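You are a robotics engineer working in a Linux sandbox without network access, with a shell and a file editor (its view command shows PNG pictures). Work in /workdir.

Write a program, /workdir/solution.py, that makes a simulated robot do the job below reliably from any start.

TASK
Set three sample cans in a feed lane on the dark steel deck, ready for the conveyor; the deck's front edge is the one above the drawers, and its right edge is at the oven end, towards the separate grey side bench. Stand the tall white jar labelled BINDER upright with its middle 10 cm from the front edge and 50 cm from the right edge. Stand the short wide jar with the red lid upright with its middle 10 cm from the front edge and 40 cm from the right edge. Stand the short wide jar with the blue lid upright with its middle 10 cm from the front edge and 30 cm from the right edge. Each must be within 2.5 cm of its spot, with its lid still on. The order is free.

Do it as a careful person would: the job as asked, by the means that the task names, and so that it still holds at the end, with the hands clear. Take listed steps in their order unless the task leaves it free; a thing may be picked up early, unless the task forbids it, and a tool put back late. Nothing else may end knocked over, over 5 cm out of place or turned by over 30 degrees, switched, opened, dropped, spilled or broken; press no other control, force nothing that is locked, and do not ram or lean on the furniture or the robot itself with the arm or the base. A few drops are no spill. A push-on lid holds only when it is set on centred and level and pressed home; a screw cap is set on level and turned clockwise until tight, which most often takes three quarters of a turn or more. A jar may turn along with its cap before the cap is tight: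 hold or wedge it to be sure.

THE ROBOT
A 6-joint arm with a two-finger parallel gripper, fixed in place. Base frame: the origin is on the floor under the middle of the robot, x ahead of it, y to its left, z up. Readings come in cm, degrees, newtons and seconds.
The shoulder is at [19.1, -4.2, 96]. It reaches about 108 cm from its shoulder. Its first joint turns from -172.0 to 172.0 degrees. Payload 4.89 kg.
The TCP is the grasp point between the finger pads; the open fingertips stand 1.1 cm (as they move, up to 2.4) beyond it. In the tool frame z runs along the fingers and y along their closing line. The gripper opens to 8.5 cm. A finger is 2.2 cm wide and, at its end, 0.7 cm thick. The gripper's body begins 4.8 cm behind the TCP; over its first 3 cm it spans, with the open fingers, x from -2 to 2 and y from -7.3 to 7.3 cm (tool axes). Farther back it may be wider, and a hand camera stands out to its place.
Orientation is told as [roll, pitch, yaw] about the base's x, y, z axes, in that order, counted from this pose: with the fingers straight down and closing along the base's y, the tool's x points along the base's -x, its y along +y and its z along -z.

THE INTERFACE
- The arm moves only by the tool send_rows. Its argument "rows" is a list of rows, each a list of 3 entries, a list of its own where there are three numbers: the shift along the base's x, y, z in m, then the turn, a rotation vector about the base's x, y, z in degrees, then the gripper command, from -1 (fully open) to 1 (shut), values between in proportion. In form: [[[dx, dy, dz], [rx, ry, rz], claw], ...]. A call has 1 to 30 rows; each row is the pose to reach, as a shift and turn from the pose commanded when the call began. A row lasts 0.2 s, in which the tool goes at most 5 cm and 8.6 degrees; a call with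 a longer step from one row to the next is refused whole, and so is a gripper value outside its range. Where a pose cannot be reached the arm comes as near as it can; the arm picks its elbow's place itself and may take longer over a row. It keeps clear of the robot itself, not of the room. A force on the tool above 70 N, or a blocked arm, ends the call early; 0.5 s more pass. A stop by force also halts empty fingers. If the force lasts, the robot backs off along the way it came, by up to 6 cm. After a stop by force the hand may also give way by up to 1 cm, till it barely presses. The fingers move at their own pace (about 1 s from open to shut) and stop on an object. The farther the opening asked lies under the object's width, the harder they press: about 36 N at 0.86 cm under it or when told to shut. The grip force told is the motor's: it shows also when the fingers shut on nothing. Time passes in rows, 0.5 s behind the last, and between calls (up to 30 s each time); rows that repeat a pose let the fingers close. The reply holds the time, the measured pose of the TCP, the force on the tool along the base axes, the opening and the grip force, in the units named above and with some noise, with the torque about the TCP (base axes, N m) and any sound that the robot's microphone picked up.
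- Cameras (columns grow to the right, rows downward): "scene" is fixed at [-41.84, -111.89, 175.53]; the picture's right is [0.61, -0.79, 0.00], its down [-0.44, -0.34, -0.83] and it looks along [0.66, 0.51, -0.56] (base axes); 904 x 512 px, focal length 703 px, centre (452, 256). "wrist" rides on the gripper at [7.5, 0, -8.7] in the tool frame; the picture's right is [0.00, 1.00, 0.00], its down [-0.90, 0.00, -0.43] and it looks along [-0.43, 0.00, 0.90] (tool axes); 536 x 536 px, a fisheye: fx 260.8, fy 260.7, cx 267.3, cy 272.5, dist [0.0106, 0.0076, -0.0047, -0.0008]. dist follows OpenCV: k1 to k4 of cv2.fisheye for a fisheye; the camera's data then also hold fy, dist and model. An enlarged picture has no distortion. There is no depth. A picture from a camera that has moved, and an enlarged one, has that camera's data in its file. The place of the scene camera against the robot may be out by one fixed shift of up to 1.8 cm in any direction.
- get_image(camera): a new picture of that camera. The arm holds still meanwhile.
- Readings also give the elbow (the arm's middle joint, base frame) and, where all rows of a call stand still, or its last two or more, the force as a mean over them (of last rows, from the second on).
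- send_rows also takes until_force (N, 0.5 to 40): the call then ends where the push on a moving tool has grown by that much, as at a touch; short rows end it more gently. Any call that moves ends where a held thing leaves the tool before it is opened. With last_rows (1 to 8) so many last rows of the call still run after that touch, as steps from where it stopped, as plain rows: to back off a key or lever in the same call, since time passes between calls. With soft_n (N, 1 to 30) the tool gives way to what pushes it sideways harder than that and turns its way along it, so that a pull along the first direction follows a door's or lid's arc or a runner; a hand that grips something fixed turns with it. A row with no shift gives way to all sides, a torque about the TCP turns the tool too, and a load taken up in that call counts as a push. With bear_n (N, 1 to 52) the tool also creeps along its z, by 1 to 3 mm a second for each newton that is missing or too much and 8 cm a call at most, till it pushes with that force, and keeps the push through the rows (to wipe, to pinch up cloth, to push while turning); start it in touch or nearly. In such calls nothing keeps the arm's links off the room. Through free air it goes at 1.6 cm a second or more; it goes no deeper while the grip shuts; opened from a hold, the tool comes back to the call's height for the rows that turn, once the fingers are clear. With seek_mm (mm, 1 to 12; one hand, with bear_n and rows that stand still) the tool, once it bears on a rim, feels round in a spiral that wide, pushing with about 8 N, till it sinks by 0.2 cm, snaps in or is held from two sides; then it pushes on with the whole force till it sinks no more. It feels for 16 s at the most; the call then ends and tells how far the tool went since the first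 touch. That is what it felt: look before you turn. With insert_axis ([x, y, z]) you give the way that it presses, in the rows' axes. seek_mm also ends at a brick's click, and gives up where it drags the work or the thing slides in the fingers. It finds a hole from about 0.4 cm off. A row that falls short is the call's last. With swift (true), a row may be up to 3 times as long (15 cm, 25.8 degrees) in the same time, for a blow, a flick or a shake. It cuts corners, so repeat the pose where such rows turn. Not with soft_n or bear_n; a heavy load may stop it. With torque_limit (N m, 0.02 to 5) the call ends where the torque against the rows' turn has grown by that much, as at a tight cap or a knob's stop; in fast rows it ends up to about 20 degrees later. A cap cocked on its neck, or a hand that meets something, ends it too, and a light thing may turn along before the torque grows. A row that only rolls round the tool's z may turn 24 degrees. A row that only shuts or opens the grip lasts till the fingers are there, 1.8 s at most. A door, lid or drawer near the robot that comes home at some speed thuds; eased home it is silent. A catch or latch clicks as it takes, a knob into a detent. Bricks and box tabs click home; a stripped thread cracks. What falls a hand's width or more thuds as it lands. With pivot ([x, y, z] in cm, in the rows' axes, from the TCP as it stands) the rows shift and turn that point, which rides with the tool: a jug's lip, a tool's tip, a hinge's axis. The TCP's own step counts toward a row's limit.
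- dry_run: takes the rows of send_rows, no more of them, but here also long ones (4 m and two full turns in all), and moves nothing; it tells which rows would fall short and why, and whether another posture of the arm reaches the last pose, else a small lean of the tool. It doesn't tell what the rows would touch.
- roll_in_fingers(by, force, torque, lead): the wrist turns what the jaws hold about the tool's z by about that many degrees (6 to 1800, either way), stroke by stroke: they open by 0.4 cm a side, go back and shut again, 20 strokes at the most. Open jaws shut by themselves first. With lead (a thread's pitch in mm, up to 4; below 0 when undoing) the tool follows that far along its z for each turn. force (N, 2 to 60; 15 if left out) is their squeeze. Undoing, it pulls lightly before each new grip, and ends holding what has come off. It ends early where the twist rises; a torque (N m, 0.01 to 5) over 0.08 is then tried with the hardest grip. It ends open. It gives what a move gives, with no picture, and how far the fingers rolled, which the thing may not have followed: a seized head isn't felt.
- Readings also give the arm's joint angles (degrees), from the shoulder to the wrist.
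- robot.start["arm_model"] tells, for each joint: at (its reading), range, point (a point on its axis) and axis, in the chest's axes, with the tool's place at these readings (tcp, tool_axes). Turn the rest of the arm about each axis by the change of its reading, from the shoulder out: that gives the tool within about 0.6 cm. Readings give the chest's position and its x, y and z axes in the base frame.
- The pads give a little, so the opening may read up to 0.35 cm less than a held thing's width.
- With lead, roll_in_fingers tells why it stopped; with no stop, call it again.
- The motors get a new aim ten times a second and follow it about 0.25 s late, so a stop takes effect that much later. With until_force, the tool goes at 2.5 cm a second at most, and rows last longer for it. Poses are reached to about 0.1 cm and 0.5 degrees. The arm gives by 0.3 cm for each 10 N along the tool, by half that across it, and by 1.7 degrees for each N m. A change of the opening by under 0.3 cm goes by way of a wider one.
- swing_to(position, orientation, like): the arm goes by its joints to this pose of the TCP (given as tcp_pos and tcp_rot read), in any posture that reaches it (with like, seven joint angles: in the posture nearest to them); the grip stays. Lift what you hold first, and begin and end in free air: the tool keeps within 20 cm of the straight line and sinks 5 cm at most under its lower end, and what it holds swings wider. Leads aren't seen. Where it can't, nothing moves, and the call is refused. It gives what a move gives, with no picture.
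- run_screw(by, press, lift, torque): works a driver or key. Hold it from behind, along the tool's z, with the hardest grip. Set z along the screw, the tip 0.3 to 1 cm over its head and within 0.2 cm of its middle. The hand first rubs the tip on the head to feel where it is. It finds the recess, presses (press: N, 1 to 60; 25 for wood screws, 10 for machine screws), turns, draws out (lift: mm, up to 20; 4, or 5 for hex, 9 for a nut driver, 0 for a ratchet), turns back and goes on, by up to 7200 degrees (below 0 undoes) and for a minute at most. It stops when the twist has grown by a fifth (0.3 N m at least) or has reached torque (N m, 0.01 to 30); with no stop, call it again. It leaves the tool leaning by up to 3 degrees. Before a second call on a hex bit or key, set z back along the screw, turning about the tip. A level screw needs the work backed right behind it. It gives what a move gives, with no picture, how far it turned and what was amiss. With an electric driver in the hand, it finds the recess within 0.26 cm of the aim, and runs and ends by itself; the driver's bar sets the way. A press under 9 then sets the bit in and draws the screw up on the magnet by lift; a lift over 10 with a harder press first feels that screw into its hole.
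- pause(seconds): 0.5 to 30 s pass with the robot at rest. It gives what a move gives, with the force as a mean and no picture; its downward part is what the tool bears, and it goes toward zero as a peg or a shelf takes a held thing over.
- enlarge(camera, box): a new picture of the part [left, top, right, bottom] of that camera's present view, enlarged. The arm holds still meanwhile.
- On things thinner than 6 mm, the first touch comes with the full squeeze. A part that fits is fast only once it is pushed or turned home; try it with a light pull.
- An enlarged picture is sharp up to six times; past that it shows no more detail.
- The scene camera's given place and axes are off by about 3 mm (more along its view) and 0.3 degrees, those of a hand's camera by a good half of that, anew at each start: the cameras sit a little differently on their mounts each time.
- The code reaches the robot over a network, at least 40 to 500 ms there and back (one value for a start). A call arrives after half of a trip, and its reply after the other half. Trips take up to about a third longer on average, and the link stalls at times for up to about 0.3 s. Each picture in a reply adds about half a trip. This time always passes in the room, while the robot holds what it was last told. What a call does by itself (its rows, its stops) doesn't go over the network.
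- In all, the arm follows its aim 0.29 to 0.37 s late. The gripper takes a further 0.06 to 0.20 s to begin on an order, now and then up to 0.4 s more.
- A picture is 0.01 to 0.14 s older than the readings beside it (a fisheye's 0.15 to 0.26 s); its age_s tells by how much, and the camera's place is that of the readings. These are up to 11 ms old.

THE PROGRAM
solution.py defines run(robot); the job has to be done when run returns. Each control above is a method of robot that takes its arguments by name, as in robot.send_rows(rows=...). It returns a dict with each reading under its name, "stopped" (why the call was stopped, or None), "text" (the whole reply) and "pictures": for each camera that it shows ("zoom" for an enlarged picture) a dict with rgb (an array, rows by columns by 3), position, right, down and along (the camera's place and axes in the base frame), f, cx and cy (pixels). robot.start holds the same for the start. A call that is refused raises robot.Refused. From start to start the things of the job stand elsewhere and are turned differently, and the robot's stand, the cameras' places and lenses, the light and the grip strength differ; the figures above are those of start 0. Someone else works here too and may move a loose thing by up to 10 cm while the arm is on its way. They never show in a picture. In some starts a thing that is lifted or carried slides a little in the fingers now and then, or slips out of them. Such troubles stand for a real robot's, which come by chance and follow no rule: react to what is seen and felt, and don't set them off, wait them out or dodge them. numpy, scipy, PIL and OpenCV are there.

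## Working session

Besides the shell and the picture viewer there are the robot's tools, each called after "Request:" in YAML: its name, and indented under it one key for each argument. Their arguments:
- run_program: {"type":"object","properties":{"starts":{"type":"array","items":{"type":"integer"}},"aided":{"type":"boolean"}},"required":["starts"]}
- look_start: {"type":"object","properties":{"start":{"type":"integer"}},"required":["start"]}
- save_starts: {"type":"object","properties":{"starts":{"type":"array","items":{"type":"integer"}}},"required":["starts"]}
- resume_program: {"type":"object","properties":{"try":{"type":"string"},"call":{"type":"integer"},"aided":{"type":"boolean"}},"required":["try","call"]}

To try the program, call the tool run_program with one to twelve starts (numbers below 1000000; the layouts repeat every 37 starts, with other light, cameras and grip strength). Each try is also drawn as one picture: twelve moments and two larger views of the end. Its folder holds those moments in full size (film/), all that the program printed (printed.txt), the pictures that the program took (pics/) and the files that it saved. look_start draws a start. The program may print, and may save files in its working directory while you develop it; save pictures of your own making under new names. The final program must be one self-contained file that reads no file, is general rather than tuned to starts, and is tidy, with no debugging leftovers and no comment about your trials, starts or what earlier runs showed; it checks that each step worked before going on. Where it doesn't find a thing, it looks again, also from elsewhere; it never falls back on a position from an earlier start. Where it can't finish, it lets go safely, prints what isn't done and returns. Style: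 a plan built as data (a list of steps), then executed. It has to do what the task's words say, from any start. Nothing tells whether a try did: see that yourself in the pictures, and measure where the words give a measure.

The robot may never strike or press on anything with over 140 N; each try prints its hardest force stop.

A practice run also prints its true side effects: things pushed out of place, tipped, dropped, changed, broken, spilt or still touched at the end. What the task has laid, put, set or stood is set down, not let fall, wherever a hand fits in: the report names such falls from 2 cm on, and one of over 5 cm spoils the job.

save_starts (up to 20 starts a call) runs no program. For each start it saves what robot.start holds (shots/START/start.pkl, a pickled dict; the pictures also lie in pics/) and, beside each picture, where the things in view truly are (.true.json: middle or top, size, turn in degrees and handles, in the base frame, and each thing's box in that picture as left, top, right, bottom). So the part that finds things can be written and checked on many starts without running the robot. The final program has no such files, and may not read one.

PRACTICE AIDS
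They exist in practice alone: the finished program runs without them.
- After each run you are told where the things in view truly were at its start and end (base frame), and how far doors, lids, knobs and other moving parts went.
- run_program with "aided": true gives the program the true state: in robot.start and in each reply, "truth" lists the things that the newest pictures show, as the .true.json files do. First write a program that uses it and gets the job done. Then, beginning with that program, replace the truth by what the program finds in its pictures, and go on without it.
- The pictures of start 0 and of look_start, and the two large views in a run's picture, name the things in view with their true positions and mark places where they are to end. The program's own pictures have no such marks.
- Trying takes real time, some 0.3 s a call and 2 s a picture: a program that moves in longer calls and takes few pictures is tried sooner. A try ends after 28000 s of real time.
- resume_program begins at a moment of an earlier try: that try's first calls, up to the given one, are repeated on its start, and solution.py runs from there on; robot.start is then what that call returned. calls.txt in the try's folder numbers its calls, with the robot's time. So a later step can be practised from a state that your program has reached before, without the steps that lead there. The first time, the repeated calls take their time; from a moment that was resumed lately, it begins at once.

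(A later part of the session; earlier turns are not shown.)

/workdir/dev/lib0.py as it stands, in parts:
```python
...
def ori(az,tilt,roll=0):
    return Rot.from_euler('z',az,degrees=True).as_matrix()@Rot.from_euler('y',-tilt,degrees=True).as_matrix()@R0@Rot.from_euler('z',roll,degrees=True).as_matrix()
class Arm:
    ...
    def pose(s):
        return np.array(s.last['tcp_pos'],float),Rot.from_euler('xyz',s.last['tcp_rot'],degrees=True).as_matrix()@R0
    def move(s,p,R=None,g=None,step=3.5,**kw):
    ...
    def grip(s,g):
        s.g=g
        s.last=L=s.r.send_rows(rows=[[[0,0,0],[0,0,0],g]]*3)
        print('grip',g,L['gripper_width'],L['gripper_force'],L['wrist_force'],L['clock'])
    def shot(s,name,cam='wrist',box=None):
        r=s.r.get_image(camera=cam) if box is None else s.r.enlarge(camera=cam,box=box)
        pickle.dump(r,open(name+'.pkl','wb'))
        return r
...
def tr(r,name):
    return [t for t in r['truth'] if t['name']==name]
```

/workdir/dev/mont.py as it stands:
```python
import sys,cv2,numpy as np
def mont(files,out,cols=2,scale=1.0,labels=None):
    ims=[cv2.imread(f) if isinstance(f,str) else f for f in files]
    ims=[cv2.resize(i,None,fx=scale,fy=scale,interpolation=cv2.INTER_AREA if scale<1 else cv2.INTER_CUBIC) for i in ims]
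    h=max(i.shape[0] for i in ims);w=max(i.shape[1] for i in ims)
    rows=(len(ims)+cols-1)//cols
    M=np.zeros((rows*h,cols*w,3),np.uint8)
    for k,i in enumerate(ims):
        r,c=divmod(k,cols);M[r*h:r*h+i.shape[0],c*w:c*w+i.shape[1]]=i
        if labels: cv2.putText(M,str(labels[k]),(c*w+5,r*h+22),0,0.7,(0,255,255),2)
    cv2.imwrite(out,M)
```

```bash
cd /workdir/dev; head -12 ../runs/007_start0/printed.txt | cut -c1-170; cat > pk.py <<'E'
import pickle,cv2
def load(run,n):
    r=pickle.load(open(f'/workdir/runs/{run}/{n}.pkl','rb'));return list(r['pictures'].values())[0]
def bgr(run,n): return load(run,n)['rgb'][...,::-1].copy()
E
python3 -c "
from mont import mont
from pk import *
ns='b0 b1 b1s b2 b2s b3 b4s w0 w1s w2 w3 w4s'.split()
ims=[bgr('007_start0',n) for n in ns];print([i.shape for i in ims])
mont([cv2.resize(i,(440,440),interpolation=cv2.INTER_AREA) for i in ims],'v.png',4,1.0,ns)
"
```

```text
move [  4.  -50.2 112. ] -> [4.05, -50.25, 112.04] [-0.1, 0.0, 0.0] F [-0.3, -0.3, 0.3] w 8.53 0.0 q [-107.7, -0.9, 0.0, 94.2, 93.4, 90.0, -107.7] None [] t 0.9
move [ 40. -30. 108.] -> [39.91, -30.03, 108.0] [0.0, -19.7, -44.9] F [0.9, 0.1, -0.8] w 8.53 0.0 q [-61.9, -17.8, 0.0, 120.9, 122.1, 84.3, -16.1] None [] t 4.1
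move [ 49.1 -27.1  92.7] -> [49.16, -27.05, 92.64] [0.0, -20.1, -45.3] F [-1.0, 0.3, 0.3] w 8.53 0.1 q [-47.7, 3.3, 0.0, 129.2, 152.6, 89.2, -2.3] None [] t 6.0
move [ 51.5 -29.5  83.3] -> [51.5, -29.44, 83.28] [0.0, -20.1, -44.8] F [-0.2, -0.5, 0.4] w 8.53 0.0 q [-47.7, 19.6, 0.0, 129.0, 168.7, 89.0, -2.7] None [] t 10.8
grip 1 5.84 31.4 [0.8, 0.9, 0.4] 13.0
move [ 51.5 -29.5  93.3] -> [51.46, -29.54, 93.3] [0.0, -20.1, -44.8] F [-0.2, -0.7, -0.1] w 5.84 31.5 q [-47.8, 6.8, 0.0, 124.0, 150.9, 89.0, -2.9] None [] t 14.5
[('binder jar', [86.1, 16.1, 86.6], [6.0, 5.8, 13.1], 0), ('iron ore jar', [51.5, -21.0, 83.1], [5.0, 4.8, 6.2], 0), ('limestone jar', [51.5, -29.6, 93.1], [5.0, 4.8, 6.2
[-0.1, -0.02, -0.32]
move [ 31.  -78.   93.3] -> [31.0, -78.08, 93.37] [-0.1, -20.2, -74.9] F [-0.1, 0.1, 0.6] w 5.79 31.3 q [-82.4, 39.8, 0.0, 74.3, 134.2, 87.5, -7.1] None [] t 20.1
move [ 31.  -78.   84.8] -> [31.01, -78.08, 84.74] [0.3, -20.1, -75.0] F [0.6, 0.0, -0.6] w 5.79 30.4 q [-82.5, 45.6, 0.0, 78.0, 143.5, 87.1, -7.1] None [] t 21.4
move [ 31.  -78.   82.3] -> [31.03, -77.94, 83.35] [0.0, -19.9, -74.9] F [-0.7, -0.7, 1.1] w 5.79 30.5 q [-82.4, 46.6, 0.0, 78.4, 144.8, 87.4, -7.0] stopped in row 8: the
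grip -1 8.48 0.2 [-0.3, 0.2, -0.2] 25.7
[(536, 536, 3), (536, 536, 3), (512, 904, 3), (536, 536, 3), (512, 904, 3), (536, 536, 3), (512, 904, 3), (536, 536, 3), (512, 904, 3), (536, 536, 3), (536, 536, 3), (512, 904, 3)]
```

View /workdir/dev/v.png

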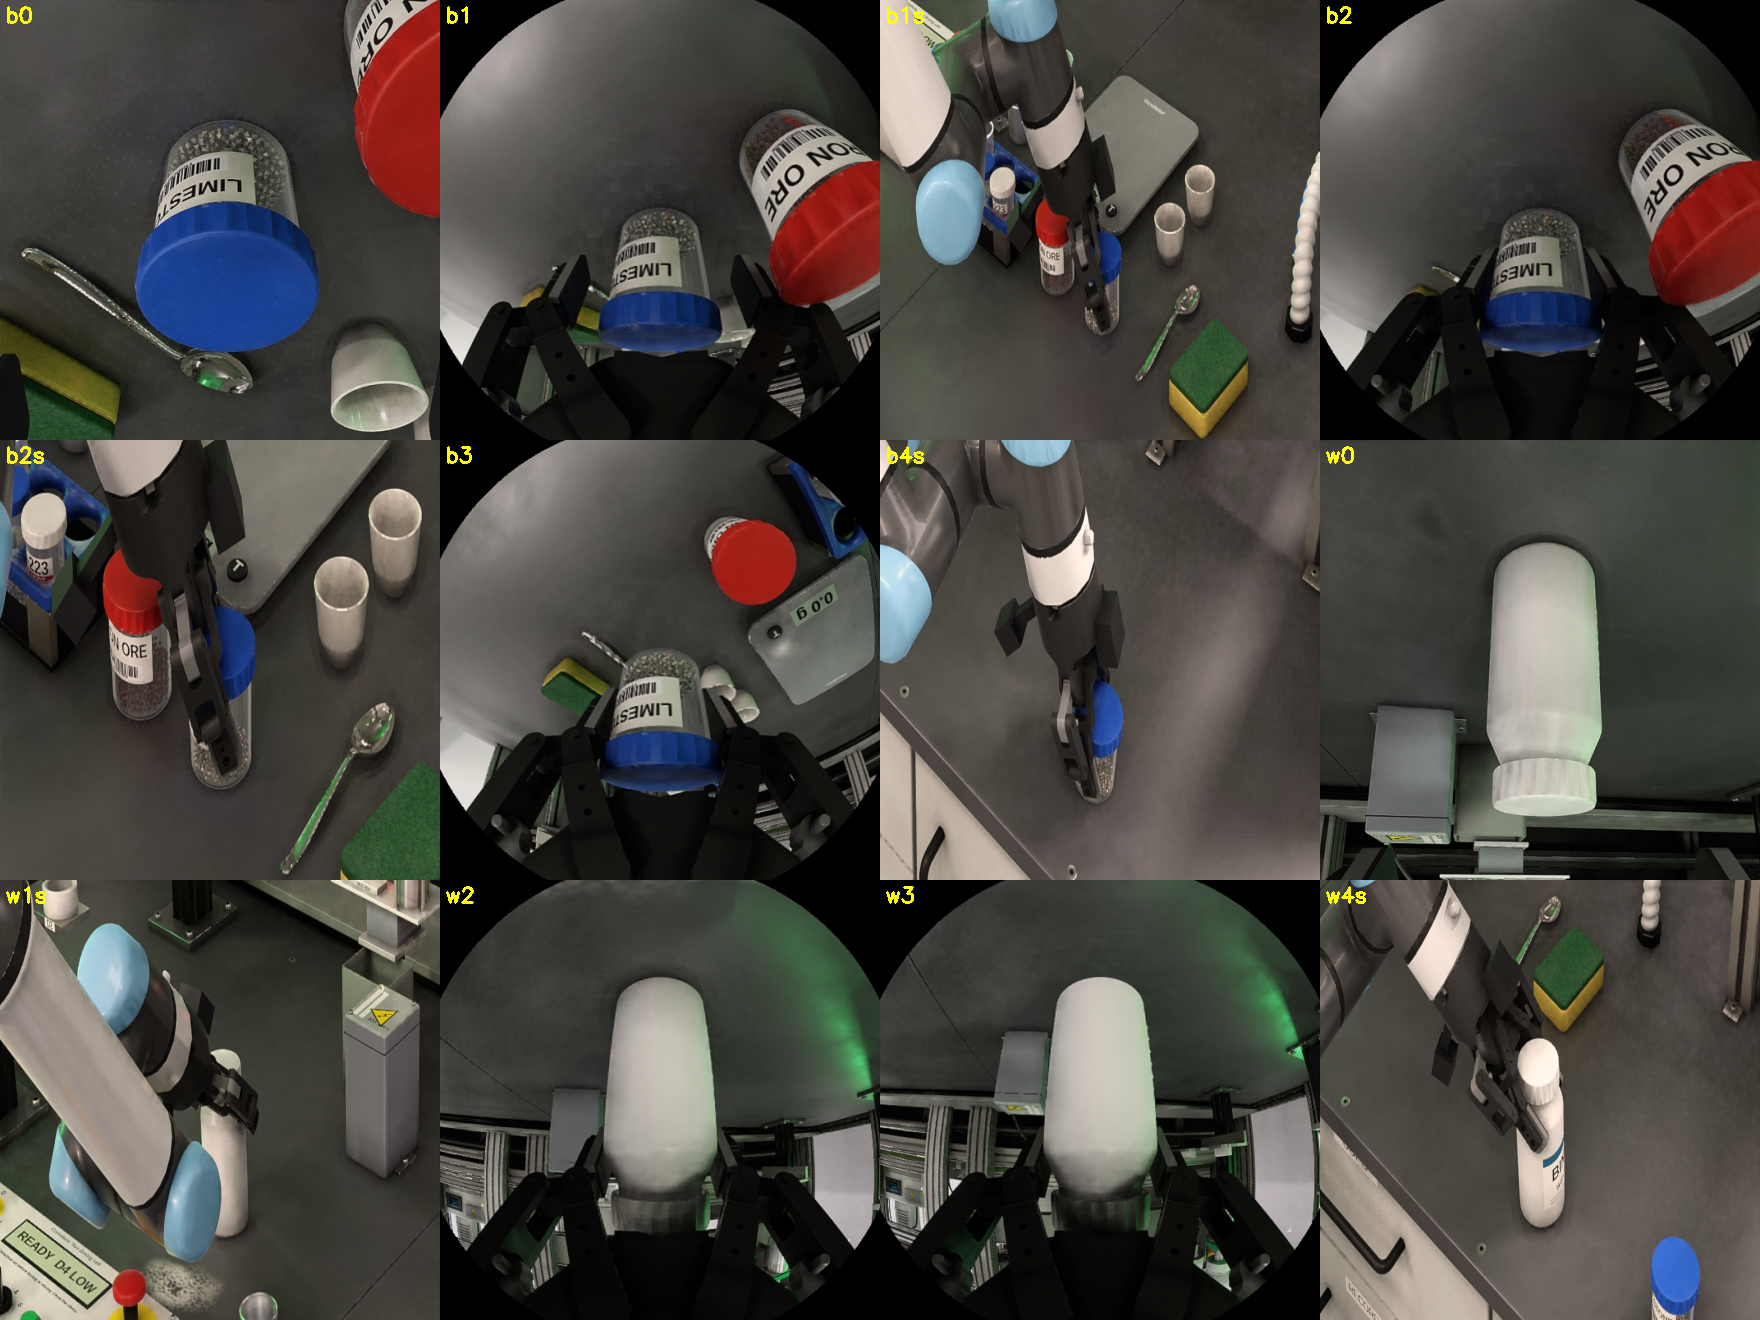

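```bash
cd /workdir/dev; cat > aided1.py <<'E'
LOG=open('log.txt','w')
_print=print
def print(*a): _print(*a,file=LOG,flush=True)
NAMES={'blue':'limestone jar','red':'iron ore jar','white':'binder jar'}
def azof(p): return np.degrees(np.arctan2(p[1],p[0]-6))
def run(robot):
    a=Arm(robot); cnt=[0]
    def look(tag,name=None):
        cnt[0]+=1
        r=a.shot('%02d_%s'%(cnt[0],tag))
        if name:
            t=tr(r,NAMES[name])
            if not t: print('  not seen',name); return None
            t=t[0];P,R=a.pose()
            print('  LOOK',tag,t['centre'],'tilt',t['tilt'],'rel',np.round(np.array(t['centre'])-P,1))
            return t
    strip=tr(robot.start,'front deck strip')[0]['top']
    fx,ry=strip[0]-13,strip[1]-83
    P,Q=a.pose()
    a.move([P[0],P[1],112])
    a.move([42,-30,112],ori(-45,0)); look('home')
    a.move([fx+12,-68,108],ori(-85,5)); look('edge')
    a.move([fx+10,-86,102],ori(-85,25)); look('edge')
    for name,v in (('blue',30),('red',40),('white',50)):
        G=np.array([fx+10,ry+v,0.])
        if name=='white':
            a.move([45,-30,108],ori(-35,25)); a.move([70,8,110],ori(8,30)); tilt=50; z=89.6
        else:
            a.move([42,-30,106],ori(-45,10)); tilt=20; z=84.5
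        for attempt in range(3):
            t=look(name+'_far',name)
            if t is None or t['tilt']>10: _print(name,'lost or lying',t); return
            ok=False
            for k in range(3):
                J=np.array([*t['centre'][:2],z]); R=ori(azof(J)+5 if name=='white' else -40,tilt)
                a.move(J-R[:,2]*10+[0,0,2],R); t2=look(name+'_near',name)
                d=np.hypot(*(np.array(t2['centre'][:2])-J[:2]));t=t2
                if d>.3: _print(name,'moved (near)',round(d,1)); continue
                a.move(J-R[:,2]*6,R)
                a.move(J,R,step=1.5); t2=look(name+'_at',name)
                d=np.hypot(*(np.array(t2['centre'][:2])-J[:2]));t=t2
                if d>.3: _print(name,'moved (at)',round(d,1)); a.move(J-R[:,2]*10,R); continue
                break
            a.grip(1); look(name+'_held',name)
            a.move(J+[0,0,10],step=2); t=look(name+'_up',name)
            if a.last['stopped'] or a.last['gripper_width']<4:
                _print(name,'lift',a.last['stopped'],a.last['gripper_width'],t['centre'],t['tilt']); a.grip(-1);a.move(J-R[:,2]*12+[0,0,8],R);continue
            G[2]=z;R=ori(azof(G)-5,tilt)
            way=[([60,-25,z+10],ori(-30,tilt))] if name=='white' else []
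            lost=False
            for p,r in way+[(G+[0,0,10],R),(G+[0,0,2.5],R)]:
                a.move(p,r); t=look(name+'_carry',name)
                if a.last['stopped'] or a.last['gripper_width']<4:
                    _print(name,'carry',a.last['stopped'],a.last['gripper_width'],a.last['tcp_pos'],t and (t['centre'],t['tilt'])); lost=True;break
            if lost:
                a.grip(-1);P,Q=a.pose();a.move(P+[0,0,8]);continue
            a.move(G-[0,0,1],R,until_force=5,step=.3); look(name+'_down',name)
            a.grip(-1)
            a.move(G-R[:,2]*10); t=look(name+'_set',name)
            a.move(G-R[:,2]*10+[0,0,10])
            break
E
cat lib0.py aided1.py > ../solution.py
```

```text
(no output)
```

Request:
run_program:
  starts: [1,2,3,4,5,7,9,12]
  aided: true

```text
start 1: the program ran to its end; ended at 96 s after 73 calls; force stops 0; side effects: none; picture: runs/008_start1/film.png
truly, at the start (base frame, cm): binder jar middle [107.5, 30.9, 86.6], turned 84.0 degrees; front deck strip top [34.0, -30.0, 80.0], turned -90.0 degrees; iron ore jar middle [51.5, -25.6, 83.1], turned -90.0 degrees; limestone jar middle [51.5, -34.1, 83.1], turned -90.0 degrees; jar lid middle [51.5, -25.6, 85.9], turned -90.0 degrees; vial cap middle [50.1, -16.4, 86.5], turned -90.0 degrees; vial cap middle [50.1, -12.2, 86.5], turned -90.0 degrees; jar lid middle [51.5, -34.1, 85.9], turned -90.0 degrees; rejected sample vial middle [50.1, -16.4, 83.5], turned -90.0 degrees; vial cap middle [50.1, -8.0, 86.5], turned -90.0 degrees; dosed sample vial middle [50.1, -12.2, 83.5], turned -90.0 degrees; vial cap middle [50.1, -3.8, 86.5], turned -90.0 degrees; sample vial middle [50.1, -8.0, 83.5], turned -90.0 degrees; small vial rack middle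 [52.2, -10.1, 82.1], turned -90.0 degrees; blank vial middle [54.3, -8.0, 83.5], turned -90.0 degrees; bench scale tare button middle [61.9, -27.1, 81.9], slid to -0.0 (shut 0.0, open 0.2)
truly, at the end (base frame, cm): binder jar middle [31.0, -62.5, 86.6], turned -2.0 degrees; front deck strip top [34.0, -30.0, 80.0], turned -90.0 degrees; iron ore jar middle [31.0, -73.2, 83.1], turned -125.0 degrees; limestone jar middle [30.9, -82.9, 83.1], turned -128.0 degrees; jar cap middle [31.0, -62.5, 92.6], turned -2.0 degrees; jar lid middle [31.0, -73.2, 85.9], turned -125.0 degrees; jar lid middle [30.9, -82.9, 85.9], turned -128.0 degrees; sponge middle [53.0, -51.6, 81.6]; sample spoon middle [55.0, -43.1, 80.7], turned 0.0 degrees; oven door middle [63.6, -77.1, 114.4], turned to 0.0 degrees (shut 0.0, open 110.0)
truly, parts that move: bench scale tare button slides from 0 (shut) to 2 (open) mm: -0 at the start, -0 to -0 on the way, -0 at the end; oven door turns from 0 (shut) to 110 (open) degrees: 0 at the start, 0 to 0 on the way, 0 at the end; oven switch turns from 0 (shut) to 60 (open) degrees: 0 at the start, 0 to 0 on the way, 0 at the end; oven temperature dial turns from 0 (shut) to 270 (open) degrees: 0 at the start, 0 to 0 on the way, 0 at the end; emergency stop button slides from 0 (shut) to 8 (open) mm: 0 at the start, 0 to 0 on the way, 0 at the end; grams dial turns from 0 (shut) to 100 (open) degrees: 0 at the start, 0 to 0 on the way, 0 at the end; doser dial turns from 0 (shut) to 135 (open) degrees: 0 at the start, 0 to 0 on the way, 0 at the end; main switch turns from 0 (shut) to 90 (open) degrees: 90 at the start, 90 to 90 on the way, 90 at the end

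start 2: the program ran to its end; ended at 90 s after 73 calls; force stops 0; side effects: none; picture: runs/008_start2/film.png
truly, at the start (base frame, cm): binder jar middle [96.3, -4.5, 86.6], turned 141.0 degrees; front deck strip top [34.0, -25.0, 80.0], turned -90.0 degrees; iron ore jar middle [51.5, -28.4, 83.1], turned -90.0 degrees; limestone jar middle [51.5, -36.9, 83.1], turned -90.0 degrees; vial cap middle [50.1, -19.2, 86.5], turned -90.0 degrees; vial cap middle [50.1, -15.0, 86.5], turned -90.0 degrees; vial cap middle [50.1, -10.8, 86.5], turned -90.0 degrees; vial cap middle [50.1, -6.6, 86.5], turned -90.0 degrees; rejected sample vial middle [50.1, -19.2, 83.5], turned -90.0 degrees; dosed sample vial middle [50.1, -15.0, 83.5], turned -90.0 degrees; jar lid middle [51.5, -28.4, 85.9], turned -90.0 degrees; sample vial middle [50.1, -10.8, 83.5], turned -90.0 degrees; blank vial middle [54.3, -10.8, 83.5], turned -90.0 degrees; small vial rack middle [52.2, -12.9, 82.1], turned -90.0 degrees; sample vial middle [50.1, -6.6, 83.5], turned -90.0 degrees; blank vial middle [54.3, -6.6, 83.5], turned -90.0 degrees
truly, at the end (base frame, cm): binder jar middle [31.2, -58.0, 86.6], turned 72.0 degrees; front deck strip top [34.0, -25.0, 80.0], turned -90.0 degrees; iron ore jar middle [31.0, -67.9, 83.1], turned -125.0 degrees; limestone jar middle [30.9, -77.9, 83.1], turned -127.0 degrees; jar cap middle [31.2, -58.0, 92.6], turned 72.0 degrees; jar lid middle [31.0, -67.9, 85.9], turned -125.0 degrees; jar lid middle [30.9, -77.9, 85.9], turned -127.0 degrees; sponge middle [53.0, -54.4, 81.6]; sample spoon middle [55.0, -45.9, 80.7], turned 0.0 degrees; oven door middle [63.6, -72.1, 114.4], turned to 0.0 degrees (shut 0.0, open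 110.0); vial cap middle [50.1, -19.2, 86.5], turned -90.0 degrees; porcelain crucible middle [64.0, -39.4, 82.0], turned -90.0 degrees; rejected sample vial middle [50.1, -19.2, 83.5], turned -90.0 degrees
truly, parts that move: bench scale tare button slides from 0 (shut) to 2 (open) mm: -0 at the start, -0 to -0 on the way, -0 at the end; oven door turns from 0 (shut) to 110 (open) degrees: 0 at the start, 0 to 0 on the way, 0 at the end; oven switch turns from 0 (shut) to 60 (open) degrees: 0 at the start, 0 to 0 on the way, 0 at the end; oven temperature dial turns from 0 (shut) to 270 (open) degrees: 0 at the start, 0 to 0 on the way, 0 at the end; cup drawer slides from 0 (shut) to 400 (open) mm: 0 at the start, 0 to 0 on the way, 0 at the end; flux cupboard door turns from 0 (shut) to 110 (open) degrees: 0 at the start, 0 to 0 on the way, 0 at the end; emergency stop button slides from 0 (shut) to 8 (open) mm: 0 at the start, 0 to 0 on the way, 0 at the end; rear mixer button slides from 0 (shut) to 4 (open) mm: -0 at the start, -0 to -0 on the way, -0 at the end

start 3: the program ran to its end; ended at 97 s after 73 calls; force stops 0; side effects: none; picture: runs/008_start3/film.png
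truly, at the start (base frame, cm): binder jar middle [108.0, 26.0, 86.6], turned -32.0 degrees; front deck strip top [34.0, -40.0, 80.0], turned -90.0 degrees; iron ore jar middle [51.5, -35.8, 83.1], turned -90.0 degrees; limestone jar middle [51.5, -44.3, 83.1], turned -90.0 degrees; emergency stop button middle [61.0, -7.0, 87.4], slid to 0.0 (shut 0.0, open 0.8); vial cap middle [50.1, -14.0, 86.5], turned -90.0 degrees; rear mixer button middle [52.9, -7.4, 85.6], slid to -0.0 (shut 0.0, open 0.4); vial cap middle [50.1, -18.2, 86.5], turned -90.0 degrees; front mixer button middle [52.9, -2.6, 85.6], slid to -0.0 (shut 0.0, open 0.4); vial cap middle [50.1, -22.4, 86.5], turned -90.0 degrees; blank vial middle [54.3, -14.0, 83.5], turned -90.0 degrees; dose button middle [52.9, 2.2, 85.6], slid to -0.0 (shut 0.0, open 0.4); blank vial middle [54.3, -18.2, 83.5], turned -90.0 degrees; vial cap middle [50.1, -26.6, 86.5], turned -90.0 degrees; small vial rack middle [52.2, -20.3, 82.1], turned -90.0 degrees; dosed sample vial middle [50.1, -22.4, 83.5], turned -90.0 degrees
truly, at the end (base frame, cm): binder jar middle [31.0, -72.7, 86.6], turned -120.0 degrees; iron ore jar middle [30.9, -83.0, 83.1], turned -128.0 degrees; limestone jar middle [30.9, -92.9, 83.1], turned -130.0 degrees; jar cap middle [31.0, -72.7, 92.6], turned -120.0 degrees; jar lid middle [30.9, -83.0, 85.9], turned -128.0 degrees; jar lid middle [30.9, -92.9, 85.9], turned -130.0 degrees; sponge middle [53.0, -61.8, 81.6]; sample spoon middle [55.0, -53.3, 80.7], turned 0.0 degrees; oven door middle [63.6, -87.1, 114.4], turned to 0.0 degrees (shut 0.0, open 110.0)
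truly, parts that move: emergency stop button slides from 0 (shut) to 8 (open) mm: 0 at the start, 0 to 0 on the way, 0 at the end; rear mixer button slides from 0 (shut) to 4 (open) mm: -0 at the start, -0 to -0 on the way, -0 at the end; front mixer button slides from 0 (shut) to 4 (open) mm: -0 at the start, -0 to -0 on the way, -0 at the end; dose button slides from 0 (shut) to 4 (open) mm: -0 at the start, -0 to -0 on the way, -0 at the end; oven door turns from 0 (shut) to 110 (open) degrees: 0 at the start, 0 to 0 on the way, 0 at the end; oven switch turns from 0 (shut) to 60 (open) degrees: 0 at the start, 0 to 0 on the way, 0 at the end; oven temperature dial turns from 0 (shut) to 270 (open) degrees: 0 at the start, 0 to 0 on the way, 0 at the end; bench scale tare button slides from 0 (shut) to 2 (open) mm: -0 at the start, -0 to -0 on the way, -0 at the end

start 4: the program ran to its end; ended at 93 s after 73 calls; force stops 0; side effects: none; picture: runs/008_start4/film.png
truly, at the start (base frame, cm): binder jar middle [101.2, 10.2, 86.6], turned 177.0 degrees; front deck strip top [39.0, -30.0, 80.0], turned -90.0 degrees; iron ore jar middle [56.5, -25.3, 83.1], turned -90.0 degrees; limestone jar middle [56.5, -33.8, 83.1], turned -90.0 degrees; jar lid middle [56.5, -25.3, 85.9], turned -90.0 degrees; vial cap middle [55.1, -16.1, 86.5], turned -90.0 degrees; jar lid middle [56.5, -33.8, 85.9], turned -90.0 degrees; vial cap middle [55.1, -11.9, 86.5], turned -90.0 degrees; rejected sample vial middle [55.1, -16.1, 83.5], turned -90.0 degrees; vial cap middle [55.1, -7.7, 86.5], turned -90.0 degrees; dosed sample vial middle [55.1, -11.9, 83.5], turned -90.0 degrees; sample vial middle [55.1, -7.7, 83.5], turned -90.0 degrees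; small vial rack middle [57.2, -9.8, 82.1], turned -90.0 degrees; vial cap middle [55.1, -3.5, 86.5], turned -90.0 degrees; bench scale tare button middle [66.9, -26.8, 81.9], slid to -0.0 (shut 0.0, open 0.2); blank vial middle [59.3, -7.7, 83.5], turned -90.0 degrees
truly, at the end (base frame, cm): binder jar middle [36.2, -63.2, 86.6], turned 97.0 degrees; front deck strip top [39.0, -30.0, 80.0], turned -90.0 degrees; iron ore jar middle [36.0, -73.1, 83.1], turned -123.0 degrees; limestone jar middle [36.0, -83.1, 83.1], turned -125.0 degrees; jar cap middle [36.2, -63.2, 92.6], turned 97.0 degrees; jar lid middle [36.0, -73.1, 85.9], turned -123.0 degrees; jar lid middle [36.0, -83.1, 85.9], turned -125.0 degrees; sponge middle [58.0, -51.3, 81.6]; sample spoon middle [60.0, -42.8, 80.7], turned 0.0 degrees; oven door middle [68.6, -77.1, 114.4], turned to 0.0 degrees (shut 0.0, open 110.0)
truly, parts that move: bench scale tare button slides from 0 (shut) to 2 (open) mm: -0 at the start, -0 to -0 on the way, -0 at the end; oven door turns from 0 (shut) to 110 (open) degrees: 0 at the start, 0 to 0 on the way, 0 at the end; oven switch turns from 0 (shut) to 60 (open) degrees: 0 at the start, 0 to 0 on the way, 0 at the end; oven temperature dial turns from 0 (shut) to 270 (open) degrees: 0 at the start, 0 to 0 on the way, 0 at the end; emergency stop button slides from 0 (shut) to 8 (open) mm: 0 at the start, 0 to 0 on the way, 0 at the end; grams dial turns from 0 (shut) to 100 (open) degrees: 0 at the start, 0 to 0 on the way, 0 at the end; main switch turns from 0 (shut) to 90 (open) degrees: 90 at the start, 90 to 90 on the way, 90 at the end; front mixer button slides from 0 (shut) to 4 (open) mm: -0 at the start, -0 to -0 on the way, -0 at the end

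start 5: the program ran to its end; ended at 94 s after 73 calls; force stops 0; side effects: none; picture: runs/008_start5/film.png
truly, at the start (base frame, cm): binder jar middle [95.1, 3.7, 86.6], turned 95.0 degrees; front deck strip top [34.0, -35.0, 80.0], turned -90.0 degrees; iron ore jar middle [51.5, -31.3, 83.1], turned -90.0 degrees; limestone jar middle [51.5, -39.8, 83.1], turned -90.0 degrees
truly, at the end (base frame, cm): binder jar middle [31.0, -67.9, 86.6], turned 12.0 degrees; iron ore jar middle [30.9, -78.0, 83.1], turned -127.0 degrees; limestone jar middle [31.0, -88.1, 83.1], turned -129.0 degrees; jar cap middle [31.0, -67.9, 92.6], turned 12.0 degrees; jar lid middle [30.9, -78.0, 85.9], turned -127.0 degrees; jar lid middle [31.0, -88.1, 85.9], turned -129.0 degrees; sponge middle [53.0, -57.3, 81.6]; sample spoon middle [55.0, -48.8, 80.7], turned 0.0 degrees; oven door middle [63.6, -82.1, 114.4], turned to 0.0 degrees (shut 0.0, open 110.0)
truly, parts that move: bench scale tare button slides from 0 (shut) to 2 (open) mm: -0 at the start, -0 to -0 on the way, -0 at the end; oven door turns from 0 (shut) to 110 (open) degrees: 0 at the start, 0 to 0 on the way, 0 at the end; oven switch turns from 0 (shut) to 60 (open) degrees: 0 at the start, 0 to 0 on the way, 0 at the end; oven temperature dial turns from 0 (shut) to 270 (open) degrees: 0 at the start, 0 to 0 on the way, 0 at the end; rear mixer button slides from 0 (shut) to 4 (open) mm: -0 at the start, -0 to -0 on the way, -0 at the end; cup drawer slides from 0 (shut) to 400 (open) mm: 0 at the start, 0 to 0 on the way, 0 at the end; flux cupboard door turns from 0 (shut) to 110 (open) degrees: 0 at the start, 0 to 0 on the way, 0 at the end; emergency stop button slides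 from 0 (shut) to 8 (open) mm: 0 at the start, 0 to 0 on the way, 0 at the end

start 7: the program ran to its end; ended at 110 s after 73 calls; force stops 0; side effects: none; picture: runs/008_start7/film.png
truly, at the start (base frame, cm): binder jar middle [104.9, 25.7, 86.6], turned -1.0 degrees; front deck strip top [39.0, -35.0, 80.0], turned -90.0 degrees; iron ore jar middle [56.5, -30.5, 83.1], turned -90.0 degrees; limestone jar middle [56.5, -39.0, 83.1], turned -90.0 degrees
truly, at the end (base frame, cm): binder jar middle [36.0, -68.1, 86.6], turned -92.0 degrees; front deck strip top [39.0, -35.0, 80.0], turned -90.0 degrees; iron ore jar middle [36.0, -78.1, 83.1], turned -124.0 degrees; limestone jar middle [36.0, -88.1, 83.1], turned -127.0 degrees; jar cap middle [36.0, -68.1, 92.6], turned -92.0 degrees; jar lid middle [36.0, -78.1, 85.9], turned -124.0 degrees; jar lid middle [36.0, -88.1, 85.9], turned -127.0 degrees; sponge middle [58.0, -56.5, 81.6]; sample spoon middle [60.0, -48.0, 80.7], turned 0.0 degrees; oven door middle [68.6, -82.1, 114.4], turned to 0.0 degrees (shut 0.0, open 110.0)
truly, parts that move: oven door turns from 0 (shut) to 110 (open) degrees: 0 at the start, 0 to 0 on the way, 0 at the end; oven switch turns from 0 (shut) to 60 (open) degrees: 0 at the start, 0 to 0 on the way, 0 at the end; oven temperature dial turns from 0 (shut) to 270 (open) degrees: 0 at the start, 0 to 0 on the way, 0 at the end; bench scale tare button slides from 0 (shut) to 2 (open) mm: -0 at the start, -0 to -0 on the way, -0 at the end; cup drawer slides from 0 (shut) to 400 (open) mm: 0 at the start, 0 to 0 on the way, 0 at the end; flux cupboard door turns from 0 (shut) to 110 (open) degrees: 0 at the start, 0 to 0 on the way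, 0 at the end; emergency stop button slides from 0 (shut) to 8 (open) mm: 0 at the start, 0 to 0 on the way, 0 at the end; grams dial turns from 0 (shut) to 100 (open) degrees: 0 at the start, 0 to 0 on the way, 0 at the end

start 9: the program ran to its end; ended at 100 s after 73 calls; force stops 0; side effects: none; picture: runs/008_start9/film.png
truly, at the start (base frame, cm): binder jar middle [112.3, -8.5, 86.6], turned -179.0 degrees; front deck strip top [34.0, -30.0, 80.0], turned -90.0 degrees; iron ore jar middle [51.5, -33.2, 83.1], turned -90.0 degrees; limestone jar middle [51.5, -41.7, 83.1], turned -90.0 degrees; jar lid middle [51.5, -41.7, 85.9], turned -90.0 degrees; jar lid middle [51.5, -33.2, 85.9], turned -90.0 degrees; vial cap middle [50.1, -24.0, 86.5], turned -90.0 degrees; vial cap middle [50.1, -19.8, 86.5], turned -90.0 degrees; rejected sample vial middle [50.1, -24.0, 83.5], turned -90.0 degrees; dosed sample vial middle [50.1, -19.8, 83.5], turned -90.0 degrees; vial cap middle [50.1, -15.6, 86.5], turned -90.0 degrees; sample vial middle [50.1, -15.6, 83.5], turned -90.0 degrees; small vial rack middle [52.2, -17.7, 82.1], turned -90.0 degrees; vial cap middle [50.1, -11.4, 86.5], turned -90.0 degrees; sample spoon middle [55.0, -50.7, 80.7], turned 0.0 degrees; blank vial middle [54.3, -15.6, 83.5], turned -90.0 degrees
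truly, at the end (base frame, cm): binder jar middle [31.1, -63.0, 86.6], turned 107.0 degrees; front deck strip top [34.0, -30.0, 80.0], turned -90.0 degrees; iron ore jar middle [31.0, -73.1, 83.1], turned -125.0 degrees; limestone jar middle [31.1, -83.2, 83.1], turned -128.0 degrees; jar cap middle [31.1, -63.0, 92.6], turned 107.0 degrees; jar lid middle [31.0, -73.1, 85.9], turned -125.0 degrees; jar lid middle [31.1, -83.2, 85.9], turned -128.0 degrees; sponge middle [53.0, -59.2, 81.6]; sample spoon middle [55.0, -50.7, 80.7], turned 0.0 degrees; oven door middle [63.6, -77.1, 114.4], turned to 0.0 degrees (shut 0.0, open 110.0); porcelain crucible middle [64.0, -44.2, 82.0], turned -90.0 degrees
truly, parts that move: oven door turns from 0 (shut) to 110 (open) degrees: 0 at the start, 0 to 0 on the way, 0 at the end; oven switch turns from 0 (shut) to 60 (open) degrees: 0 at the start, 0 to 0 on the way, 0 at the end; oven temperature dial turns from 0 (shut) to 270 (open) degrees: 0 at the start, 0 to 0 on the way, 0 at the end; bench scale tare button slides from 0 (shut) to 2 (open) mm: -0 at the start, -0 to -0 on the way, -0 at the end; flux cupboard door turns from 0 (shut) to 110 (open) degrees: 0 at the start, 0 to 0 on the way, 0 at the end; cup drawer slides from 0 (shut) to 400 (open) mm: 0 at the start, 0 to 0 on the way, 0 at the end; emergency stop button slides from 0 (shut) to 8 (open) mm: 0 at the start, 0 to 0 on the way, 0 at the end; front mixer button slides from 0 (shut) to 4 (open) mm: -0 at the start, -0 to -0 on the way, -0 at the end

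start 12: the program ran to its end; ended at 111 s after 73 calls; force stops 0; side effects: none; picture: runs/008_start12/film.png
truly, at the start (base frame, cm): binder jar middle [111.3, 11.2, 86.6], turned -46.0 degrees; front deck strip top [34.0, -40.0, 80.0], turned -90.0 degrees; iron ore jar middle [51.5, -36.4, 83.1], turned -90.0 degrees; limestone jar middle [51.5, -44.9, 83.1], turned -90.0 degrees; vial cap middle [50.1, -27.2, 86.5], turned -90.0 degrees; jar lid middle [51.5, -36.4, 85.9], turned -90.0 degrees; vial cap middle [50.1, -23.0, 86.5], turned -90.0 degrees; jar lid middle [51.5, -44.9, 85.9], turned -90.0 degrees; rejected sample vial middle [50.1, -27.2, 83.5], turned -90.0 degrees; vial cap middle [50.1, -18.8, 86.5], turned -90.0 degrees; dosed sample vial middle [50.1, -23.0, 83.5], turned -90.0 degrees; sample vial middle [50.1, -18.8, 83.5], turned -90.0 degrees; small vial rack middle [52.2, -20.9, 82.1], turned -90.0 degrees; blank vial middle [54.3, -18.8, 83.5], turned -90.0 degrees; blank vial middle [54.3, -14.6, 83.5], turned -90.0 degrees; bench scale tare button middle [61.9, -37.9, 81.9], slid to -0.0 (shut 0.0, open 0.2)
truly, at the end (base frame, cm): binder jar middle [30.9, -72.8, 86.6], turned -134.0 degrees; front deck strip top [34.0, -40.0, 80.0], turned -90.0 degrees; iron ore jar middle [31.0, -83.0, 83.1], turned -128.0 degrees; limestone jar middle [30.9, -93.3, 83.1], turned -130.0 degrees; jar cap middle [30.9, -72.8, 92.6], turned -134.0 degrees; jar lid middle [31.0, -83.0, 85.9], turned -128.0 degrees; jar lid middle [30.9, -93.3, 85.9], turned -130.0 degrees; sponge middle [53.0, -62.4, 81.6]; sample spoon middle [55.0, -53.9, 80.7], turned 0.0 degrees; oven door middle [63.6, -87.1, 114.4], turned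 to 0.0 degrees (shut 0.0, open 110.0)
truly, parts that move: bench scale tare button slides from 0 (shut) to 2 (open) mm: -0 at the start, -0 to -0 on the way, -0 at the end; oven door turns from 0 (shut) to 110 (open) degrees: 0 at the start, 0 to 0 on the way, 0 at the end; oven switch turns from 0 (shut) to 60 (open) degrees: 0 at the start, 0 to 0 on the way, 0 at the end; oven temperature dial turns from 0 (shut) to 270 (open) degrees: 0 at the start, 0 to 0 on the way, 0 at the end; emergency stop button slides from 0 (shut) to 8 (open) mm: 0 at the start, 0 to 0 on the way, 0 at the end; cup drawer slides from 0 (shut) to 400 (open) mm: 0 at the start, 0 to 0 on the way, 0 at the end; flux cupboard door turns from 0 (shut) to 110 (open) degrees: 0 at the start, 0 to 0 on the way, 0 at the end; front mixer cup turns from 0 (shut) to 360 (open) degrees: 0 at the start, 0 to 0 on the way, 0 at the end
```

```bash
cd /workdir; for s in 1 2 3 4 5 7 9 12; do echo "== $s"; grep LOOK runs/008_start$s/log.txt | grep -E "held|up|carry|down" | sed -E 's/  LOOK ([a-z]+)_([a-z]+) .*tilt ([0-9.]+) rel (.*)/\2 \3\4/' | tr -s ' ' | tr '\n' ';' | sed 's/held/\n held/g'; echo; grep "^grip 1" runs/008_start$s/log.txt | cut -d' ' -f3,4 | tr '\n' ';'; echo; done
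```

```text
== 1

 held 0[ 0.1 -0.1 -1.5];up 0[ 0.1 -0.1 -1.5];carry 0[-0. -0.1 -1.5];carry 0[ 0. -0.2 -1.5];down 0[-0. -0.1 -1.5];
 held 0[ 0. -0. -1.3];up 0[-0. 0. -1.3];carry 0[ 0. 0.1 -1.3];carry 0[-0. -0. -1.3];down 0[-0.1 -0. -1.3];
 held 0[-0. 0. -2.9];up 0[-0.1 -0.1 -2.9];carry 1[-0.2 0.1 -3. ];carry 1[-0.1 0.5 -3.2];carry 1[-0.1 0.5 -3.2];down 1[-0.2 0.5 -3.2];
5.52 30.1;5.48 30.5;5.88 30.5;
== 2

 held 0[-0.1 0. -1.3];up 0[-0.1 0.1 -1.3];carry 1[-0. 0.1 -1.4];carry 0[ 0. 0.1 -1.3];down 0[ 0. 0.1 -1.3];
 held 0[ 0. -0.1 -1.3];up 0[ 0. -0. -1.2];carry 1[ 0. 0. -1.3];carry 0[-0.1 -0.1 -1.2];down 0[-0.1 0. -1.3];
 held 0[ 0. 0. -3.1];up 0[ 0. 0. -3.1];carry 0[ 0. 0. -3.1];carry 1[ 0. 0.1 -3.1];carry 0[-0. 0.1 -3.2];down 0[-0. 0. -3.1];
5.54 26.6;5.51 26.0;5.75 27.2;
== 3

 held 0[-0. 0. -1.3];up 0[ 0. 0. -1.3];carry 1[-0. 0.1 -1.4];carry 0[-0. 0.1 -1.3];down 0[ 0.1 0. -1.3];
 held 0[-0.1 0. -1.2];up 0[-0.1 -0. -1.2];carry 1[ 0. 0.1 -1.3];carry 0[-0.1 0.1 -1.2];down 0[-0. 0.1 -1.2];
 held 0[ 0.2 0. -3.1];up 0[ 0.2 0.1 -3.9];carry 1[-0. 0. -3.9];carry 1[ 0.1 0. -3.9];carry 1[ 0.1 0. -4. ];down 1[ 0.1 0. -3.9];
5.53 35.3;5.45 34.9;5.97 35.0;
== 4

 held 0[ 0.1 -0.1 -1.4];up 0[ 0.1 -0.1 -1.4];carry 0[ 0. -0.1 -1.4];carry 0[ 0. -0.1 -1.4];down 0[ 0. -0.1 -1.4];
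 held 0[-0. -0. -1.4];up 0[-0. 0. -1.4];carry 0[-0. 0. -1.4];carry 0[-0. 0. -1.4];down 0[-0. -0. -1.4];
 held 0[ 0.2 0. -3. ];up 0[ 0.1 -0. -3. ];carry 0[ 0.2 -0.1 -3. ];carry 0[ 0.1 -0.1 -3. ];carry 0[ 0.1 -0.1 -3. ];down 0[ 0.1 -0.2 -3. ];
5.52 25.2;5.51 25.8;5.91 25.8;
== 5

 held 0[ 0.1 -0. -1.6];up 0[ 0.1 -0. -1.6];carry 0[ 0. -0.1 -1.6];carry 0[ 0.1 -0.1 -1.7];down 0[ 0.1 -0.1 -1.6];
 held 0[-0. 0.1 -1.5];up 0[-0.1 0.1 -1.5];carry 0[ 0. 0.1 -1.4];carry 0[-0.1 0.1 -1.5];down 0[ 0. 0.1 -1.5];
 held 0[ 0.1 0.1 -3. ];up 0[ 0.1 0.1 -3.1];carry 0[ 0.1 -0. -3.1];carry 1[ 0.1 -0. -3.1];carry 0[ 0. -0.1 -3.1];down 0[ 0.1 -0.1 -3. ];
5.51 41.4;5.52 41.2;5.95 40.5;
== 7

 held 0[ 0. -0.1 -1.5];up 0[ 0.1 -0.1 -1.5];carry 0[-0. -0.1 -1.5];carry 1[ 0. -0.1 -1.6];down 0[ 0. -0.1 -1.5];
 held 0[ 0.1 0. -1.4];up 0[ 0. -0.1 -1.4];carry 0[ 0. -0.1 -1.3];carry 1[ 0. -0. -1.4];down 0[ 0. -0. -1.4];
 held 0[ 0.1 0.1 -2.9];up 0[ 0. -0. -3.];carry 0[ 0.1 0. -3. ];carry 0[ 0.1 -0.1 -3. ];carry 0[ 0.1 -0.1 -3. ];down 0[ 0. -0. -3.];
5.48 22.9;5.51 22.8;5.91 22.4;
== 9

 held 0[ 0. 0. -1.4];up 0[ 0. -0. -1.4];carry 0[ 0. 0. -1.4];carry 0[ 0.1 -0.1 -1.4];down 0[ 0. -0. -1.4];
 held 0[-0. 0. -1.5];up 0[-0.1 0.1 -1.4];carry 0[-0.1 -0. -1.5];carry 0[-0. 0. -1.5];down 0[ 0. -0. -1.5];
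 held 0[-0. -0.1 -2.8];up 0[-0. -0.1 -2.8];carry 1[ 0. -0. -2.8];carry 0[-0. 0. -2.9];carry 1[ 0. -0.1 -2.9];down 0[ 0. -0. -2.9];
5.52 40.3;5.53 39.6;5.69 39.4;
== 12

 held 0[ 0.1 -0.1 -1.4];up 0[ 0.2 -0.2 -1.4];carry 0[ 0. -0.2 -1.4];carry 0[ 0. -0.2 -1.4];down 0[ 0. -0.2 -1.4];
 held 0[-0. 0.1 -1.3];up 0[-0.1 0.1 -1.3];carry 0[-0. 0.1 -1.4];carry 0[ 0. 0.1 -1.4];down 0[-0. 0. -1.3];
 held 0[-0. -0. -3.];up 0[ 0. -0.1 -3.1];carry 0[ 0. -0. -3.];carry 1[ 0. -0. -3.];carry 0[ 0. -0. -3.];down 0[ 0. -0.1 -3. ];
5.52 37.2;5.54 37.6;5.92 37.1;
```

```bash
cd /workdir/dev; cat > vis0.py <<'E'
import numpy as np, cv2, pickle, glob
def project(pic, points):
    d = np.asarray(points, float) - pic["position"]
    x, y, z = d @ pic["right"], d @ pic["down"], d @ pic["along"]
    if pic.get("model") == "fisheye":
        r = np.hypot(x, y) + 1e-9
        t = np.arctan2(r, z)
        s = t * (1 + sum(k * t ** (2 * i + 2) for i, k in enumerate(pic["dist"]))) / r
        s = np.where(t < 1.2, s, 1e4)
    else:
        s = 1 / np.maximum(z, 1e-3)
    return np.stack([pic["cx"] + pic["f"] * s * x, pic["cy"] + pic.get("fy", pic["f"]) * s * y], -1)
def sample(img, uv):
    uv=uv.astype(np.float32)
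    return cv2.remap(img,uv[...,0],uv[...,1],cv2.INTER_LINEAR)
def plan(pic,z,x0,x1,y0,y1,res):
    X,Y=np.meshgrid(np.arange(x0,x1,res),np.arange(y0,y1,res),indexing='ij')
    return sample(pic['rgb'],project(pic,np.stack([X,Y,np.full_like(X,z)],-1)))
def ld(f):
    r=pickle.load(open(f,'rb'));p=list(r['pictures'].values())[0];p['truth']=r.get('truth');return p
E
python3 -c "
from vis0 import *
from mont import mont
ims=[];lab=[]
for s in (1,2,3,4,5,7,9,12):
    for n in ('02_edge','03_edge'):
        p=ld(f'../runs/008_start{s}/{n}.pkl');ims.append(plan(p,80,0,65,-145,-45,.25)[...,::-1].copy());lab.append(f'{s}')
mont(ims,'v.png',4,1,lab)
"
```

```text
(no output)
```

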